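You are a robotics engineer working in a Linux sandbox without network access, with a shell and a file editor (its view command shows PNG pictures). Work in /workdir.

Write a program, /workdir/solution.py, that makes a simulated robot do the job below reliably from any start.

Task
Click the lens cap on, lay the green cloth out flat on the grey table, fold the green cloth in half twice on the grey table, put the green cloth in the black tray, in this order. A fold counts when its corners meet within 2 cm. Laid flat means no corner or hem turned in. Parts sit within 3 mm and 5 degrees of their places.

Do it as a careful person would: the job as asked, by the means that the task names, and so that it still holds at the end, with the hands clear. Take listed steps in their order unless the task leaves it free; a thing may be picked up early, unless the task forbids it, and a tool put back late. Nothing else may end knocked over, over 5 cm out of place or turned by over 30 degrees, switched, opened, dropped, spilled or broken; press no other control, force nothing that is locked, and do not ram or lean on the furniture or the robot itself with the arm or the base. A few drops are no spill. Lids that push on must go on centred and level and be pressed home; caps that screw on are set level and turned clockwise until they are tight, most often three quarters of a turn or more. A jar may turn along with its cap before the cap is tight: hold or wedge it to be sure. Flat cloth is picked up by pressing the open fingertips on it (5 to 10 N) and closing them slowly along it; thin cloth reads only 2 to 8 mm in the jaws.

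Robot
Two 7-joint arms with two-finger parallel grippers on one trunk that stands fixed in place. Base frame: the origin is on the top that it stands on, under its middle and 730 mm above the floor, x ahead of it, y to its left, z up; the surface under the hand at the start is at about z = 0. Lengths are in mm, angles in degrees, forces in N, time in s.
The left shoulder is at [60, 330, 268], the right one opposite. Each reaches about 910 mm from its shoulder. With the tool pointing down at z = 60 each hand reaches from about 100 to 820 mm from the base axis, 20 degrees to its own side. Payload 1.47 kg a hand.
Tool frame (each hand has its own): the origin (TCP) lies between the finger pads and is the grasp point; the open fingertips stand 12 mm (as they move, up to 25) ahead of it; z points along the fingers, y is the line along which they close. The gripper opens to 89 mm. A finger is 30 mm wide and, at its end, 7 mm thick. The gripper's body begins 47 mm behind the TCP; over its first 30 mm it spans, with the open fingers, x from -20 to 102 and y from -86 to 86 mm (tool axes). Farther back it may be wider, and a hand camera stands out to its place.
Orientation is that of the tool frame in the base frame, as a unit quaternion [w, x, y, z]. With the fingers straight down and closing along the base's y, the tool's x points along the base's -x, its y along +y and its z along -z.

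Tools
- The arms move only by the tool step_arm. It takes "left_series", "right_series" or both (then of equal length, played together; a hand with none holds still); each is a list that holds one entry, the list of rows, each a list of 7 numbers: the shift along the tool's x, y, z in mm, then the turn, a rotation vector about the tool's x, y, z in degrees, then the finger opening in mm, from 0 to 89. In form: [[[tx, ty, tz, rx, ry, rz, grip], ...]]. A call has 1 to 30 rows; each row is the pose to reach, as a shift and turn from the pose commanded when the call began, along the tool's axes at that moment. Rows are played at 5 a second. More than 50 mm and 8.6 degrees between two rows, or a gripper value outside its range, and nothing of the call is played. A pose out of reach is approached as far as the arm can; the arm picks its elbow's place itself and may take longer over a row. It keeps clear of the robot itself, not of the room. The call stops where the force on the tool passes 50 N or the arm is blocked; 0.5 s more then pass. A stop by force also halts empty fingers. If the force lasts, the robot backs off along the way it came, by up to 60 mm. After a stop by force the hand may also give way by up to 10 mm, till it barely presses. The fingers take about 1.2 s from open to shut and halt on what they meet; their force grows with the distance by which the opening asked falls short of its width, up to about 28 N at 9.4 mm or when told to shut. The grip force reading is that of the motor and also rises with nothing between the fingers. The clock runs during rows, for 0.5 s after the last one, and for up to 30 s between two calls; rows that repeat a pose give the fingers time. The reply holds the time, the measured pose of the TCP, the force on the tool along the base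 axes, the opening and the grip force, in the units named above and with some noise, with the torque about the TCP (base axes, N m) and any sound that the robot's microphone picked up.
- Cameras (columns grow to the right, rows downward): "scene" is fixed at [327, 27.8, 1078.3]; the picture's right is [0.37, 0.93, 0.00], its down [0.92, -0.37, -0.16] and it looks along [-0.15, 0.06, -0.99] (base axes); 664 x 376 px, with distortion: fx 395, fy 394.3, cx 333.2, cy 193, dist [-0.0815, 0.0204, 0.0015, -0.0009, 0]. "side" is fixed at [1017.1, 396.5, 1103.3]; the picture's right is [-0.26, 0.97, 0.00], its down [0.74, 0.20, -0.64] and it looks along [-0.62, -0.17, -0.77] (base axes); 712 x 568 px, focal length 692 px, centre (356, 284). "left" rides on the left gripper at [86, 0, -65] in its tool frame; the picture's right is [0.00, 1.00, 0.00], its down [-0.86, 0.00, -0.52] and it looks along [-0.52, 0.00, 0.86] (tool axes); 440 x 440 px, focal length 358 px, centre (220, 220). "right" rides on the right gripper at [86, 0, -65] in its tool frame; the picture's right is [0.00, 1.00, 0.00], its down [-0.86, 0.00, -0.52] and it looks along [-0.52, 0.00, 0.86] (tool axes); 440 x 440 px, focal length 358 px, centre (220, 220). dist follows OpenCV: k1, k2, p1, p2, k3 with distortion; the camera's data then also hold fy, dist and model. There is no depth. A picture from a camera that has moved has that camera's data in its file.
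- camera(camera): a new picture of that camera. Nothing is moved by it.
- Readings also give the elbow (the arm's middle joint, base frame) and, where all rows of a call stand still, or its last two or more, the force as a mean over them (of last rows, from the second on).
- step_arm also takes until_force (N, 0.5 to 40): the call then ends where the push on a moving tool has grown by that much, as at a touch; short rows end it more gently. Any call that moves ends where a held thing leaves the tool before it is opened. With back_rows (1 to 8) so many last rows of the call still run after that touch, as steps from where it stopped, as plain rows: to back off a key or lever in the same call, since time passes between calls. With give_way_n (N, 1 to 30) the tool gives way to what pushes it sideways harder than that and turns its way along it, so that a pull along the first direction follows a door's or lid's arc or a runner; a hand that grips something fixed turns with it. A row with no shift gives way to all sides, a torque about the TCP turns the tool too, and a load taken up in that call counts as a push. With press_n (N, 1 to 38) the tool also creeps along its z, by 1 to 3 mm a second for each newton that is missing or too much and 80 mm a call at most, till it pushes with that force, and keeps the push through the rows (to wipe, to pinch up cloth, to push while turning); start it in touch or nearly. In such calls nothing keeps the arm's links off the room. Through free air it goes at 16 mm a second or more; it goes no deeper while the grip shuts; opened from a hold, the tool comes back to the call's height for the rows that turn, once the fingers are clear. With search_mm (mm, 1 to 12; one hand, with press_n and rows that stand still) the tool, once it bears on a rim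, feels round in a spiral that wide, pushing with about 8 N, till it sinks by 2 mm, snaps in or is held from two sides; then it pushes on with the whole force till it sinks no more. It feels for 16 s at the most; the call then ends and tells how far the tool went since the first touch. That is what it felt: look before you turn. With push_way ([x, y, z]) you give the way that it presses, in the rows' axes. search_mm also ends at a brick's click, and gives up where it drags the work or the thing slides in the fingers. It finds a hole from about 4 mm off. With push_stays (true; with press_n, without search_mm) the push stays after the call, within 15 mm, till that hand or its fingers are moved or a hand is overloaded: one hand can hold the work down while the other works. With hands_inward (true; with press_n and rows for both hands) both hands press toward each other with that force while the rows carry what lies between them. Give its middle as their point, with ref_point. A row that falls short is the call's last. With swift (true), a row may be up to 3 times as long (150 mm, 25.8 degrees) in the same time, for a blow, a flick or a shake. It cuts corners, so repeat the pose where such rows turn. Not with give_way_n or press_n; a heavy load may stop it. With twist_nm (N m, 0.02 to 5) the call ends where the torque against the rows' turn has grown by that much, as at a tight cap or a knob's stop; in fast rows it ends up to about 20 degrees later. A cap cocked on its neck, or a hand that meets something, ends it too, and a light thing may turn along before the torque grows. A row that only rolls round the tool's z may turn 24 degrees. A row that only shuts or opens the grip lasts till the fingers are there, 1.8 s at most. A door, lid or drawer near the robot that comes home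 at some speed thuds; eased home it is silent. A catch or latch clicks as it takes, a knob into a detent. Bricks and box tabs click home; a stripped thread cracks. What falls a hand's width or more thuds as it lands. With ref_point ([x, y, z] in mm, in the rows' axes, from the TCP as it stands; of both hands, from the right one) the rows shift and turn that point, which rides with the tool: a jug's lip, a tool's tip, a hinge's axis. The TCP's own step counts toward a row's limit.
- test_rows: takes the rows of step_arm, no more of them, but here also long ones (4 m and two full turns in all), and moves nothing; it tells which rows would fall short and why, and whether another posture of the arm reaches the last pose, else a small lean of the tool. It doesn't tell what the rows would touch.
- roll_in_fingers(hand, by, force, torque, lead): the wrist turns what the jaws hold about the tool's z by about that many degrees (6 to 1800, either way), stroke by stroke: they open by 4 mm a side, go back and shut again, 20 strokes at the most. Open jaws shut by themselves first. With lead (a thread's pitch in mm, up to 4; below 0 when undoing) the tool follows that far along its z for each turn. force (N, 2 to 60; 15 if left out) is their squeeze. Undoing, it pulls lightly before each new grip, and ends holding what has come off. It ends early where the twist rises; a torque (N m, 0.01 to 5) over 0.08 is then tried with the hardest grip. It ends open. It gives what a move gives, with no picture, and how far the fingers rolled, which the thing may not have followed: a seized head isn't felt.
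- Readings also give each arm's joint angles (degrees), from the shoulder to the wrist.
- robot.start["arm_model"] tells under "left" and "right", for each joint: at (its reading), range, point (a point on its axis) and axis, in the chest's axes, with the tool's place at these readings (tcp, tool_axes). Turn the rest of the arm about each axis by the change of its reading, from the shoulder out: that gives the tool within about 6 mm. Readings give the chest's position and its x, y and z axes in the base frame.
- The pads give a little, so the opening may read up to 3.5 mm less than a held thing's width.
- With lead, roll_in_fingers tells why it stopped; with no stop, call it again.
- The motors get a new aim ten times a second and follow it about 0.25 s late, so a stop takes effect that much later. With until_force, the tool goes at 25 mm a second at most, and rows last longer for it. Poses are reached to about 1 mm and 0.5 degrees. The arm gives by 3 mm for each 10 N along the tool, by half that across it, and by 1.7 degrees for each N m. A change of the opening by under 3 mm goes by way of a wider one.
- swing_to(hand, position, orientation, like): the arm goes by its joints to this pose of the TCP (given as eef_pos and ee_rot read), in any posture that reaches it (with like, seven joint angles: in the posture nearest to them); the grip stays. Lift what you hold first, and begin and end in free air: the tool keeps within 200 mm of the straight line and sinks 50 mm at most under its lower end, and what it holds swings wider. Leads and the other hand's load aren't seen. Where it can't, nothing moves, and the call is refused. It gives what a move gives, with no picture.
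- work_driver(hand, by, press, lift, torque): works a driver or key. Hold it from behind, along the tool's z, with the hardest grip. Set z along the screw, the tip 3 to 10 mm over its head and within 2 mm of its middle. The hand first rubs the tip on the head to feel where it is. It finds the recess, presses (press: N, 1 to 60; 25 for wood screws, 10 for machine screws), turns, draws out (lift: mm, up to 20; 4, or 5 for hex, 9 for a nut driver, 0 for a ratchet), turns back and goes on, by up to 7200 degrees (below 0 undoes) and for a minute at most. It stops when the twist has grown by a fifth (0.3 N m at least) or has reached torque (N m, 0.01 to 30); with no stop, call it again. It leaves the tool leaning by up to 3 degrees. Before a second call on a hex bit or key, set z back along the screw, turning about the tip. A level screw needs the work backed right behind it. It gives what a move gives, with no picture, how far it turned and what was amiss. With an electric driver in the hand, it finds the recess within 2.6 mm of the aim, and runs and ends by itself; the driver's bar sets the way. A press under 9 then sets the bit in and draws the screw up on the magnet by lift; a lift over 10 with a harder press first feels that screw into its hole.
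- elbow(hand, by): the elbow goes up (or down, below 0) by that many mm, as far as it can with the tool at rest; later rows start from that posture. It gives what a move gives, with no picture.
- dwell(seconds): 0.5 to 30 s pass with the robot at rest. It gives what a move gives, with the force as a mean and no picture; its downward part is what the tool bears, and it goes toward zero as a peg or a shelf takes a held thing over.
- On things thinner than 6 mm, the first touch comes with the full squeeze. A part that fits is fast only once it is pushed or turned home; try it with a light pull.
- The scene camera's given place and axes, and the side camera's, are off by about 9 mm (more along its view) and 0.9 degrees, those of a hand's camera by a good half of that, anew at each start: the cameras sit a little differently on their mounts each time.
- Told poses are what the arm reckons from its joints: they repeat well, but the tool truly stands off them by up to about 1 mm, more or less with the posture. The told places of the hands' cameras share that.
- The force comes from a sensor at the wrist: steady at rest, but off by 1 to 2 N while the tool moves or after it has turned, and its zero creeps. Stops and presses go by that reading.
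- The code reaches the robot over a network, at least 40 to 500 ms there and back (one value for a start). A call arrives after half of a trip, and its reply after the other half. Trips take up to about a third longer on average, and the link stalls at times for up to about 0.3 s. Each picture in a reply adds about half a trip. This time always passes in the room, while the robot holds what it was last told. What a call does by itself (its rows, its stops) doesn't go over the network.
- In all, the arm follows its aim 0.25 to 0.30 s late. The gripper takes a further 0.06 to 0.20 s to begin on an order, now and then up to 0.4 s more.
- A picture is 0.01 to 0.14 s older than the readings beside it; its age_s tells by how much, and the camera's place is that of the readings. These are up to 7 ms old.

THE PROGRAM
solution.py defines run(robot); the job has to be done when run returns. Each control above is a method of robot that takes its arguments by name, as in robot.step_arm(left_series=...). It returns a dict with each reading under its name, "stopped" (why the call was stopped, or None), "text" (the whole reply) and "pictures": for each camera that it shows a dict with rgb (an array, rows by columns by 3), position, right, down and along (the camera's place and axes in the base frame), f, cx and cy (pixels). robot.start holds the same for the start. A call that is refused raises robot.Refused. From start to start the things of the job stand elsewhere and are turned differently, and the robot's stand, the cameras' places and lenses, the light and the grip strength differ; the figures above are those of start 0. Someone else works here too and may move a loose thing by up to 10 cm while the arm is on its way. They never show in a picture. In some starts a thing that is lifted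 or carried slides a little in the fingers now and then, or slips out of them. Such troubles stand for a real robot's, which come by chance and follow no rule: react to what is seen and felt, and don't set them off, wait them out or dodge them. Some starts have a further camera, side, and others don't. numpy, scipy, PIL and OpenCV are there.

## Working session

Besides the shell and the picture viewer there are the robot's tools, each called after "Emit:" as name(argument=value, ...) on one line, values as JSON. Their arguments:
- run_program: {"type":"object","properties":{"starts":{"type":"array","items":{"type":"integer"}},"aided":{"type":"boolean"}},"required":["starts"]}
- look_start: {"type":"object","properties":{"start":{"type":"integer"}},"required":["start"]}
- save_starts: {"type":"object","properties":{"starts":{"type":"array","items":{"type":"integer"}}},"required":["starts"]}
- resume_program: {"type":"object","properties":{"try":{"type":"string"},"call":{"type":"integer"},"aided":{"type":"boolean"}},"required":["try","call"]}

Start 0 reads:
t: 0.0
left_eef_pos: [403.2, 497.6, 265.7]
left_ee_rot: [-0.001, 0.0, 1.0, 0.0]
left_wrist_force: [0.0, 0.0, 0.0]
left_ft_torque: [0.0, 0.0, 0.0]
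left_finger_gap: 88.8
left_finger_force: 0.0
left_joint angles: [-56.7, -20.6, 27.0, 128.9, 9.7, 69.9, 145.3]
left_elbow: [47.0, 266.9, 559.1]
right_eef_pos: [387.8, 50.8, 344.9]
right_ee_rot: [0.0, -0.001, 1.0, 0.0]
right_wrist_force: [0.0, 0.0, 0.0]
right_ft_torque: [0.0, 0.0, 0.0]
right_finger_gap: 88.8
right_finger_force: 0.0
right_joint angles: [45.2, 4.9, 4.2, 92.0, -0.4, 83.2, -130.5]
right_elbow: [111.9, -273.0, 556.0]
chest position: [-0.1, 0.0, 267.9]
chest axes: [[1.0, 0.0004, 0.0], [-0.0004, 1.0, 0.0], [0.0, 0.0, 1.0]]
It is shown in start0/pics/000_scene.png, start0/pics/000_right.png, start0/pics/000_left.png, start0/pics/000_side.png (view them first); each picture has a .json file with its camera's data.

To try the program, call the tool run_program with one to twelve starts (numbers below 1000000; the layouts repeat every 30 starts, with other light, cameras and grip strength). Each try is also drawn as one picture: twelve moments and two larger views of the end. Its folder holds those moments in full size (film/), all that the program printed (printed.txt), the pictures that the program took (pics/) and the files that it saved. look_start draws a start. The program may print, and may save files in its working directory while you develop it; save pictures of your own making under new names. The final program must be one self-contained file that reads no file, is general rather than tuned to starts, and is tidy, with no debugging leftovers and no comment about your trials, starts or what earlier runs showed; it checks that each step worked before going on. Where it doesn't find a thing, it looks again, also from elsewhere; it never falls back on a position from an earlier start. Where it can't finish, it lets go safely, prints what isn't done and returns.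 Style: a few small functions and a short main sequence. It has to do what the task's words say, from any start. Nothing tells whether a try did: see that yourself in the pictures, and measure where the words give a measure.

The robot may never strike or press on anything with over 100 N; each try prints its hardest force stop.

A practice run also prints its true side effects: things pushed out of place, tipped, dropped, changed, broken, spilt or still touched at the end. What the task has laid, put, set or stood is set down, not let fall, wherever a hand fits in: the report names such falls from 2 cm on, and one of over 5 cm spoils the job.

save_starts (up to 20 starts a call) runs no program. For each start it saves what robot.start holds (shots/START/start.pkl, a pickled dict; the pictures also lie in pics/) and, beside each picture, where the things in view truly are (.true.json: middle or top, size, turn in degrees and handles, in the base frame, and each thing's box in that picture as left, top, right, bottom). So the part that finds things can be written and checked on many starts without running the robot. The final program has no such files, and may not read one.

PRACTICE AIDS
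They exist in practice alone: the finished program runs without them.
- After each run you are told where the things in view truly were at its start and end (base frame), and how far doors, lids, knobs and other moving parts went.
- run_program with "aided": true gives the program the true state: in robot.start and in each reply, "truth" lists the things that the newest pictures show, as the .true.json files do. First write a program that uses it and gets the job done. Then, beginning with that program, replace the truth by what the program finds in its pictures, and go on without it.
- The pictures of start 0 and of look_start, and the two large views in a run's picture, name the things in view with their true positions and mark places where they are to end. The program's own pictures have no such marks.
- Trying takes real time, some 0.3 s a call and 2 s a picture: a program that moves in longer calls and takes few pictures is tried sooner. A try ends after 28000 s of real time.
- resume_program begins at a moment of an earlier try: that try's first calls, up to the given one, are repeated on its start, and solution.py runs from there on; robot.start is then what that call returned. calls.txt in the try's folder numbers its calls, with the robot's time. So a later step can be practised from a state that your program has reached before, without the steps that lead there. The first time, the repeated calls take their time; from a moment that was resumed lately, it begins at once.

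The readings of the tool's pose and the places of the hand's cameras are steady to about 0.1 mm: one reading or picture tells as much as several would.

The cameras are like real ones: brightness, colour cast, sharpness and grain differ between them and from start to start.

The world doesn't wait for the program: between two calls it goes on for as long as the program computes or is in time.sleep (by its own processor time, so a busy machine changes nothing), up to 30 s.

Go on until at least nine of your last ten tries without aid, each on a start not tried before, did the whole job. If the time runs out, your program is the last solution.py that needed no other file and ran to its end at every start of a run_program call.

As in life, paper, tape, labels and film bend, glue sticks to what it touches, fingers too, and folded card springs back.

```bash
cd /workdir; ls -laR . | head -50; cat start0/pics/*.json; nproc; free -g; python3 -c "import cv2, scipy, numpy; print(cv2.__version__, scipy.__version__, numpy.__version__)"; pip list 2>/dev/null
```

```text
.:
total 16
drwxr-xr-x  4 agent agent 4096 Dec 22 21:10 .
drwxr-xr-x 22 root  root  4096 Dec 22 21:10 ..
drwxr-xr-x  2 agent agent 4096 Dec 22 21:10 pics
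drwxr-xr-x  3 agent agent 4096 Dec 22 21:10 start0

./pics:
total 8
drwxr-xr-x 2 agent agent 4096 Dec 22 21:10 .
drwxr-xr-x 4 agent agent 4096 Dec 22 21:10 ..

./start0:
total 12
drwxr-xr-x 3 agent agent 4096 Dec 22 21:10 .
drwxr-xr-x 4 agent agent 4096 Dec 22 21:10 ..
drwxr-xr-x 2 agent agent 4096 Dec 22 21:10 pics

./start0/pics:
total 1520
drwxr-xr-x 2 agent agent   4096 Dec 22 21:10 .
drwxr-xr-x 3 agent agent   4096 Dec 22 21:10 ..
-rw-r--r-- 1 agent agent    194 Jan  1  1970 000_left.json
-rw-r--r-- 1 agent agent 260864 Jan  1  1970 000_left.png
-rw-r--r-- 1 agent agent    193 Jan  1  1970 000_right.json
-rw-r--r-- 1 agent agent 257957 Jan  1  1970 000_right.png
-rw-r--r-- 1 agent agent    268 Jan  1  1970 000_scene.json
-rw-r--r-- 1 agent agent 319576 Jan  1  1970 000_scene.png
-rw-r--r-- 1 agent agent    192 Jan  1  1970 000_side.json
-rw-r--r-- 1 agent agent 687761 Jan  1  1970 000_side.png
{"position": [316.3, 498.1, 329.7], "right": [0.0011, 1.0, -0.0004], "down": [0.8566, -0.0008, 0.5161], "along": [0.5161, -0.0009, -0.8566], "f": 358.3, "cx": 220.0, "cy": 220.0, "age_s": 0.052}{"position": [301.7, 50.9, 408.7], "right": [-0.0007, 1.0, -0.0007], "down": [0.8564, 0.0009, 0.5165], "along": [0.5165, -0.0003, -0.8564], "f": 358.3, "cx": 220.0, "cy": 220.0, "age_s": 0.053}{"position": [327.0, 27.8, 1078.3], "right": [0.37, 0.929, 0.0], "down": [0.917, -0.3652, -0.1606], "along": [-0.1492, 0.0594, -0.987], "f": 395.0, "cx": 333.2, "cy": 193.0, "fy": 394.3, "dist": [-0.0815, 0.0204, 0.0015, -0.0009, 0], "model": "radial", "age_s": 0.105}{"position": [1017.1, 396.5, 1103.3], "right": [-0.2597, 0.9657, 0.0], "down": [0.7435, 0.2, -0.6381], "along": [-0.6162, -0.1657, -0.77], "f": 691.8, "cx": 356.0, "cy": 284.0, "age_s": 0.089}2
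               total        used        free      shared  buff/cache   available
Mem:               3           0           3           0           0           3
Swap:              0           0           0
4.12.0 1.16.1 2.3.5
```

View /workdir/start0/pics/000_scene.png

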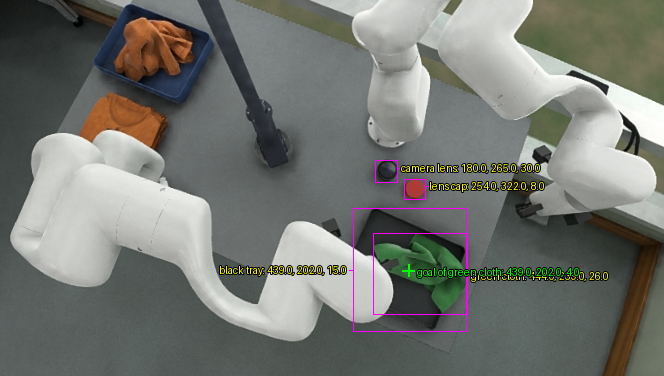

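View /workdir/start0/pics/000_side.png

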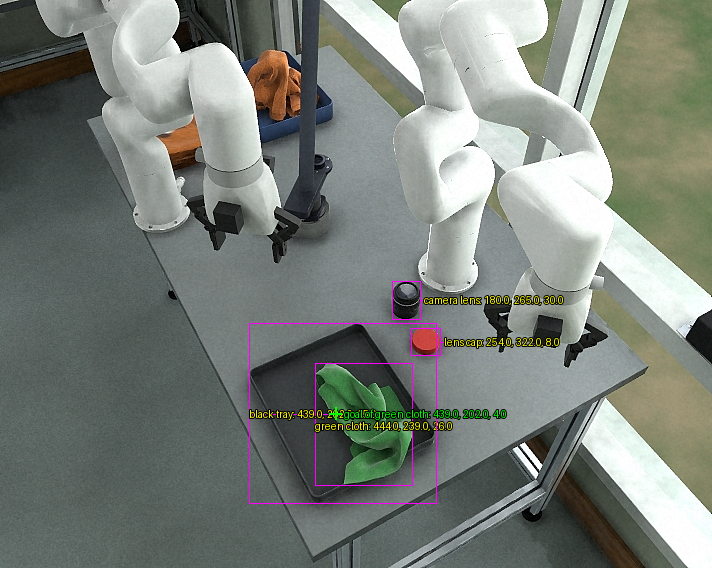

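View /workdir/start0/pics/000_right.png

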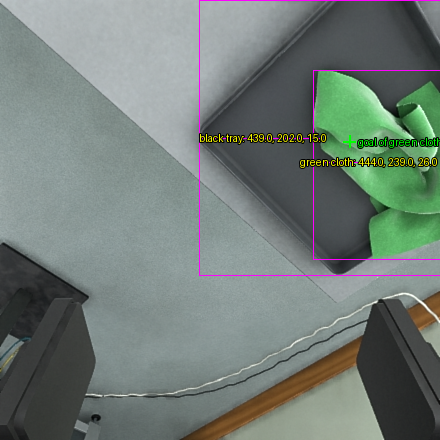

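View /workdir/start0/pics/000_left.png

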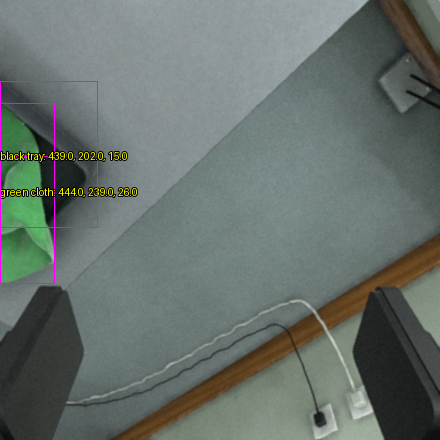

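Emit:
save_starts(starts=[0,1,2,3,4,5,6,7,8,9,10,11,12,13,14,15,16,17,18,19])

```text
shots/0: start.pkl, pics/000_scene.true.json, pics/000_right.true.json, pics/000_left.true.json, pics/000_side.true.json
shots/1: start.pkl, pics/000_scene.true.json, pics/000_right.true.json, pics/000_left.true.json, pics/000_side.true.json
shots/2: start.pkl, pics/000_scene.true.json, pics/000_right.true.json, pics/000_left.true.json, pics/000_side.true.json
shots/3: start.pkl, pics/000_scene.true.json, pics/000_right.true.json, pics/000_left.true.json, pics/000_side.true.json
shots/4: start.pkl, pics/000_scene.true.json, pics/000_right.true.json, pics/000_left.true.json, pics/000_side.true.json
shots/5: start.pkl, pics/000_scene.true.json, pics/000_right.true.json, pics/000_left.true.json, pics/000_side.true.json
shots/6: start.pkl, pics/000_scene.true.json, pics/000_right.true.json, pics/000_left.true.json, pics/000_side.true.json
shots/7: start.pkl, pics/000_scene.true.json, pics/000_right.true.json, pics/000_left.true.json, pics/000_side.true.json
shots/8: start.pkl, pics/000_scene.true.json, pics/000_right.true.json, pics/000_left.true.json, pics/000_side.true.json
shots/9: start.pkl, pics/000_scene.true.json, pics/000_right.true.json, pics/000_left.true.json, pics/000_side.true.json
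shots/10: start.pkl, pics/000_scene.true.json, pics/000_right.true.json, pics/000_left.true.json, pics/000_side.true.json
shots/11: start.pkl, pics/000_scene.true.json, pics/000_right.true.json, pics/000_left.true.json, pics/000_side.true.json
shots/12: start.pkl, pics/000_scene.true.json, pics/000_right.true.json, pics/000_left.true.json, pics/000_side.true.json
shots/13: start.pkl, pics/000_scene.true.json, pics/000_right.true.json, pics/000_left.true.json, pics/000_side.true.json
shots/14: start.pkl, pics/000_scene.true.json, pics/000_right.true.json, pics/000_left.true.json, pics/000_side.true.json
shots/15: start.pkl, pics/000_scene.true.json, pics/000_right.true.json, pics/000_left.true.json, pics/000_side.true.json
shots/16: start.pkl, pics/000_scene.true.json, pics/000_right.true.json, pics/000_left.true.json, pics/000_side.true.json
shots/17: start.pkl, pics/000_scene.true.json, pics/000_right.true.json, pics/000_left.true.json, pics/000_side.true.json
shots/18: start.pkl, pics/000_scene.true.json, pics/000_right.true.json, pics/000_left.true.json, pics/000_side.true.json
shots/19: start.pkl, pics/000_scene.true.json, pics/000_right.true.json, pics/000_left.true.json, pics/000_side.true.json
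```

```bash
cd /workdir; ls shots/0 shots/0/pics pics; cat shots/0/pics/000_scene.true.json; echo; python3 -c "
import pickle, numpy as np
d=pickle.load(open('shots/0/start.pkl','rb'))
for k,v in d.items():
    if k=='pictures':
        for c,p in v.items(): print(c,{a:(b if a!='rgb' else b.shape) for a,b in p.items()})
    else: print(k,repr(v))
"; python3 -c "import sklearn" ; python3 -c "import torch"; python3 -c "import mujoco"; python3 -c "import matplotlib"; python3 -c "import numba"; which gcc g++ cc; python3 --version
```

```text
pics:

shots/0:
pics
start.pkl

shots/0/pics:
000_left.json
000_left.png
000_left.true.json
000_right.json
000_right.png
000_right.true.json
000_scene.json
000_scene.png
000_scene.true.json
000_side.json
000_side.png
000_side.true.json
{"time_s": 0.0, "things": [{"name": "camera lens", "centre": [180.0, 265.0, 30.0], "size": [56.0, 56.0, 60.0], "yaw": -104.0, "tilt": 0, "foot_top_z": [0.0, 60.0], "box": [375, 160, 397, 182]}, {"name": "lens cap", "centre": [254.0, 322.0, 8.0], "size": [55.0, 55.0, 16.0], "yaw": -72.0, "tilt": 0, "foot_top_z": [0.0, 16.0], "box": [404, 179, 425, 199]}, {"name": "green cloth", "centre": [444.0, 239.0, 26.0], "corners": [[534.0, 337.0, 53.0], [368.0, 276.0, 5.0], [357.0, 152.0, 12.0], [586.0, 252.0, 34.0]], "top_z": 65.0, "own_corners": [[374.0, 211.0, 5.0], [444.0, 259.0, 5.0], [586.0, 252.0, 34.0], [368.0, 276.0, 5.0]], "lies_open": 0.26, "box": [373, 233, 467, 314]}, {"name": "grey table", "top": [-7.0, 35.0, 0.0], "size": [1270.0, 710.0], "yaw": 45.0}, {"name": "cloth tray", "top": [439.0, 202.0, 4.0], "size": [274.0, 234.0], "yaw": 44.0}, {"name": "black tray", "centre": [439.0, 202.0, 15.0], "size": [280.0, 240.0, 30.0], "yaw": 44.0, "tilt": 0, "foot_top_z": [0.0, 30.0], "box": [353, 208, 466, 331]}]}
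stopped None
text 't: 0.0\nleft_eef_pos: [403.2, 497.6, 265.7]\nleft_ee_rot: [-0.001, 0.0, 1.0, 0.0]\nleft_wrist_force: [0.0, 0.0, 0.0]\nleft_ft_torque: [0.0, 0.0, 0.0]\nleft_finger_gap: 88.8\nleft_finger_force: 0.0\nleft_joint angles: [-56.7, -20.6, 27.0, 128.9, 9.7, 69.9, 145.3]\nleft_elbow: [47.0, 266.9, 559.1]\nright_eef_pos: [387.8, 50.8, 344.9]\nright_ee_rot: [0.0, -0.001, 1.0, 0.0]\nright_wrist_force: [0.0, 0.0, 0.0]\nright_ft_torque: [0.0, 0.0, 0.0]\nright_finger_gap: 88.8\nright_finger_force: 0.0\nright_joint angles: [45.2, 4.9, 4.2, 92.0, -0.4, 83.2, -130.5]\nright_elbow: [111.9, -273.0, 556.0]\nchest position: [-0.1, 0.0, 267.9]\nchest axes: [[1.0, 0.0004, 0.0], [-0.0004, 1.0, 0.0], [0.0, 0.0, 1.0]]'
t 0.0
left_eef_pos [403.2, 497.6, 265.7]
left_ee_rot [-0.001, 0.0, 1.0, 0.0]
left_wrist_force [0.0, 0.0, 0.0]
left_ft_torque [0.0, 0.0, 0.0]
left_finger_gap 88.8
left_finger_force 0.0
left_joint angles [-56.7, -20.6, 27.0, 128.9, 9.7, 69.9, 145.3]
left_elbow [47.0, 266.9, 559.1]
right_eef_pos [387.8, 50.8, 344.9]
right_ee_rot [0.0, -0.001, 1.0, 0.0]
right_wrist_force [0.0, 0.0, 0.0]
right_ft_torque [0.0, 0.0, 0.0]
right_finger_gap 88.8
right_finger_force 0.0
right_joint angles [45.2, 4.9, 4.2, 92.0, -0.4, 83.2, -130.5]
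right_elbow [111.9, -273.0, 556.0]
chest position [-0.1, 0.0, 267.9]
chest axes [[1.0, 0.0004, 0.0], [-0.0004, 1.0, 0.0], [0.0, 0.0, 1.0]]
scene {'position': array([ 327. ,   27.8, 1078.3]), 'right': array([0.37 , 0.929, 0.   ]), 'down': array([ 0.917 , -0.3652, -0.1606]), 'along': array([-0.1492,  0.0594, -0.987 ]), 'f': 395.0, 'cx': 333.2, 'cy': 193.0, 'fy': 394.3, 'dist': array([-0.0815,  0.0204,  0.0015, -0.0009,  0.    ]), 'model': 'radial', 'age_s': 0.105, 'rgb': (376, 664, 3)}
right {'position': array([301.7,  50.9, 408.7]), 'right': array([-7.e-04,  1.e+00, -7.e-04]), 'down': array([0.8564, 0.0009, 0.5165]), 'along': array([ 5.165e-01, -3.000e-04, -8.564e-01]), 'f': 358.3, 'cx': 220.0, 'cy': 220.0, 'age_s': 0.053, 'rgb': (440, 440, 3)}
left {'position': array([316.3, 498.1, 329.7]), 'right': array([ 1.1e-03,  1.0e+00, -4.0e-04]), 'down': array([ 8.566e-01, -8.000e-04,  5.161e-01]), 'along': array([ 0.5161, -0.0009, -0.8566]), 'f': 358.3, 'cx': 220.0, 'cy': 220.0, 'age_s': 0.052, 'rgb': (440, 440, 3)}
side {'position': array([1017.1,  396.5, 1103.3]), 'right': array([-0.2597,  0.9657,  0.    ]), 'down': array([ 0.7435,  0.2   , -0.6381]), 'along': array([-0.6162, -0.1657, -0.77  ]), 'f': 691.8, 'cx': 356.0, 'cy': 284.0, 'age_s': 0.089, 'rgb': (568, 712, 3)}
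arm_model {'left': {'at': [-56.73, -20.62, 26.97, 128.94, 9.75, 69.92, 145.29], 'range': [[-175.0, 175.0], [-116.0, 118.0], [-175.0, 175.0], [-3.0, 181.0], [-175.0, 175.0], [-95.0, 178.0], [-175.0, 175.0]], 'point': [[60.0, 330.0, 0.0], [60.0, 330.0, 0.0], [3.4, 243.7, 274.3], [47.3, 267.3, 290.7], [340.9, 454.2, 244.6], [340.9, 454.2, 244.6], [403.4, 497.5, 147.5]], 'axis': [[0.0, 0.0, -1.0], [-0.8361, 0.5486, 0.0], [0.1933, 0.2945, -0.9359], [-0.5122, 0.8439, 0.1598], [-0.7723, -0.534, 0.3441], [-0.5685, 0.8227, 0.0008], [0.0011, -0.0002, 1.0]], 'slides': [False, False, False, False, False, False, False], 'tcp': [403.2, 497.5, -2.3], 'tool_axes': [[-1.0, 0.0011, 0.0011], [0.0011, 1.0, 0.0002], [-0.0011, 0.0002, -1.0]]}, 'right': {'at': [45.23, 4.86, 4.25, 91.98, -0.35, 83.18, -130.53], 'range': [[-175.0, 175.0], [-116.0, 118.0], [-175.0, 175.0], [-3.0, 181.0], [-175.0, 175.0], [-95.0, 178.0], [-175.0, 175.0]], 'point': [[60.0, -330.0, 0.0], [60.0, -330.0, 0.0], [77.5, -312.4, 292.0], [111.5, -272.6, 287.5], [338.7, -7.3, 323.7], [338.7, -7.3, 323.7], [388.0, 50.5, 226.7]], 'axis': [[0.0, 0.0, 1.0], [-0.7099, 0.7043, 0.0], [0.0597, 0.0602, 0.9964], [-0.76, 0.6499, 0.0063], [0.6447, 0.7551, -0.119], [-0.7605, 0.6494, 0.0002], [-0.0003, 0.0, -1.0]], 'slides': [False, False, False, False, False, False, False], 'tcp': [387.9, 50.5, 76.9], 'tool_axes': [[-1.0, -0.0006, 0.0003], [-0.0006, 1.0, 0.0], [-0.0003, 0.0, -1.0]]}}
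Python 3.13.15Traceback (most recent call last):
  File "<string>", line 1, in <module>
    import sklearn
ModuleNotFoundError: No module named 'sklearn'
Traceback (most recent call last):
  File "<string>", line 1, in <module>
    import torch
ModuleNotFoundError: No module named 'torch'
Traceback (most recent call last):
  File "<string>", line 1, in <module>
    import matplotlib
ModuleNotFoundError: No module named 'matplotlib'
Traceback (most recent call last):
  File "<string>", line 1, in <module>
    import numba
ModuleNotFoundError: No module named 'numba'
which: no gcc in (/usr/local/sbin:/usr/local/bin:/usr/sbin:/usr/bin:/sbin:/bin)
which: no g++ in (/usr/local/sbin:/usr/local/bin:/usr/sbin:/usr/bin:/sbin:/bin)
which: no cc in (/usr/local/sbin:/usr/local/bin:/usr/sbin:/usr/bin:/sbin:/bin)
```

```bash
cd /workdir; cat > mont.py <<'E'
import cv2, numpy as np, sys
def mont(ims, cols, out, scale=1.0, labels=None):
    ims=[cv2.imread(i) if isinstance(i,str) else i for i in ims]
    ims=[cv2.resize(i,None,fx=scale,fy=scale,interpolation=cv2.INTER_AREA if scale<1 else cv2.INTER_CUBIC) for i in ims]
    h=max(i.shape[0] for i in ims); w=max(i.shape[1] for i in ims)
    rows=(len(ims)+cols-1)//cols
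    M=np.zeros((rows*h,cols*w,3),np.uint8)
    for k,i in enumerate(ims):
        if i.ndim==2: i=cv2.cvtColor(i,cv2.COLOR_GRAY2BGR)
        r,c=divmod(k,cols); M[r*h:r*h+i.shape[0],c*w:c*w+i.shape[1]]=i
        if labels: cv2.putText(M,str(labels[k]),(c*w+4,r*h+16),0,0.5,(0,255,255),1)
    cv2.imwrite(out,M)
E
mkdir -p v; python3 -c "
from mont import *
mont([f'shots/{i}/pics/000_scene.png' for i in range(12)],3,'v/a.png',1,list(range(12)))
mont([f'shots/{i}/pics/000_scene.png' for i in range(12,20)],3,'v/b.png',1,list(range(12,20)))
"
python3 -c "
import json,pickle
for i in range(20):
    d=pickle.load(open(f'shots/{i}/start.pkl','rb'))
    print(i,list(d['pictures']),d['left_eef_pos'],d['right_eef_pos'],d['chest position'],d['pictures']['scene']['position'])
    for t in json.load(open(f'shots/{i}/pics/000_scene.true.json')): print('   ',t)
"
```

```text
0 ['scene', 'right', 'left', 'side'] [403.2, 497.6, 265.7] [387.8, 50.8, 344.9] [-0.1, 0.0, 267.9] [ 327.    27.8 1078.3]
    time_s
    things
1 ['scene', 'right', 'left', 'side'] [65.8, 623.2, 348.6] [386.3, 64.5, 294.6] [0.0, -0.1, 267.9] [ 371.2  158.5 1119.6]
    time_s
    things
2 ['scene', 'right', 'left', 'side'] [424.9, 479.7, 260.9] [390.2, 31.4, 315.7] [-0.1, 0.1, 268.0] [  22.6  -81.5 1079.9]
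    time_s
    things
3 ['scene', 'right', 'left', 'side'] [66.2, 623.5, 276.2] [505.8, 44.2, 261.7] [0.1, -0.2, 267.8] [ 486.2  224.1 1086.6]
    time_s
    things
4 ['scene', 'right', 'left', 'side'] [66.0, 623.5, 349.4] [388.7, 46.6, 316.4] [-0.2, 0.0, 267.9] [ 209.5   87.9 1122.1]
    time_s
    things
5 ['scene', 'right', 'left', 'side'] [65.5, 623.8, 361.8] [508.5, 30.8, 288.4] [0.0, 0.0, 268.0] [ 506.8  231.  1090.6]
    time_s
    things
6 ['scene', 'right', 'left', 'side'] [65.6, 624.0, 370.0] [462.1, 23.0, 324.0] [0.0, -0.0, 268.0] [ 419.8   67.5 1090.5]
    time_s
    things
7 ['scene', 'right', 'left', 'side'] [65.7, 623.6, 280.1] [433.7, -330.7, 280.3] [0.0, 0.1, 267.9] [ 349.  -222.3 1112. ]
    time_s
    things
8 ['scene', 'right', 'left', 'side'] [66.0, 623.6, 370.5] [461.4, 33.8, 288.0] [-0.1, -0.1, 268.2] [  56.2 -208.7 1098.6]
    time_s
    things
9 ['scene', 'right', 'left', 'side'] [66.1, 623.7, 360.2] [453.9, 90.6, 271.7] [-0.1, -0.0, 268.1] [ 522.6  385.3 1448.1]
    time_s
    things
10 ['scene', 'right', 'left', 'side'] [65.9, 623.9, 290.2] [386.7, 66.0, 348.7] [0.0, 0.1, 268.3] [ 386.8   -1.9 1149.5]
    time_s
    things
11 ['scene', 'right', 'left', 'side'] [66.0, 623.7, 350.5] [462.7, 14.3, 340.3] [0.1, -0.1, 268.0] [ 209.5   69.  1142.4]
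    time_s
    things
12 ['scene', 'right', 'left', 'side'] [361.2, 529.3, 348.0] [384.6, 73.3, 340.3] [-0.0, -0.1, 267.9] [ 299.4   64.8 1121.8]
    time_s
    things
13 ['scene', 'right', 'left', 'side'] [65.6, 624.3, 266.1] [388.5, 50.0, 299.3] [0.0, 0.1, 268.0] [ 237.3   63.7 1125.7]
    time_s
    things
14 ['scene', 'right', 'left', 'side'] [66.6, 623.4, 369.2] [462.6, 14.6, 265.7] [0.1, 0.1, 267.7] [ 427.8  393.8 1472.9]
    time_s
    things
15 ['scene', 'right', 'left', 'side'] [65.7, 623.8, 370.0] [461.6, 35.4, 264.3] [0.1, -0.0, 268.0] [ 436.6  173.1 1075.6]
    time_s
    things
16 ['scene', 'right', 'left', 'side'] [368.5, 524.1, 335.4] [461.9, 26.4, 356.6] [-0.0, -0.1, 268.0] [ 434.4  138.8 1080.2]
    time_s
    things
17 ['scene', 'right', 'left', 'side'] [65.9, 623.7, 363.4] [455.6, 81.6, 264.1] [-0.0, -0.1, 268.1] [ 472.4  271.2 1078.1]
    time_s
    things
18 ['scene', 'right', 'left', 'side'] [65.8, 623.5, 353.5] [462.8, 12.5, 297.0] [-0.0, -0.0, 268.0] [ 472.1  100.9 1079.9]
    time_s
    things
19 ['scene', 'right', 'left', 'side'] [65.3, 624.0, 316.2] [388.2, 51.9, 351.0] [0.1, -0.1, 268.1] [ 302.    80.3 1127.9]
    time_s
    things
```

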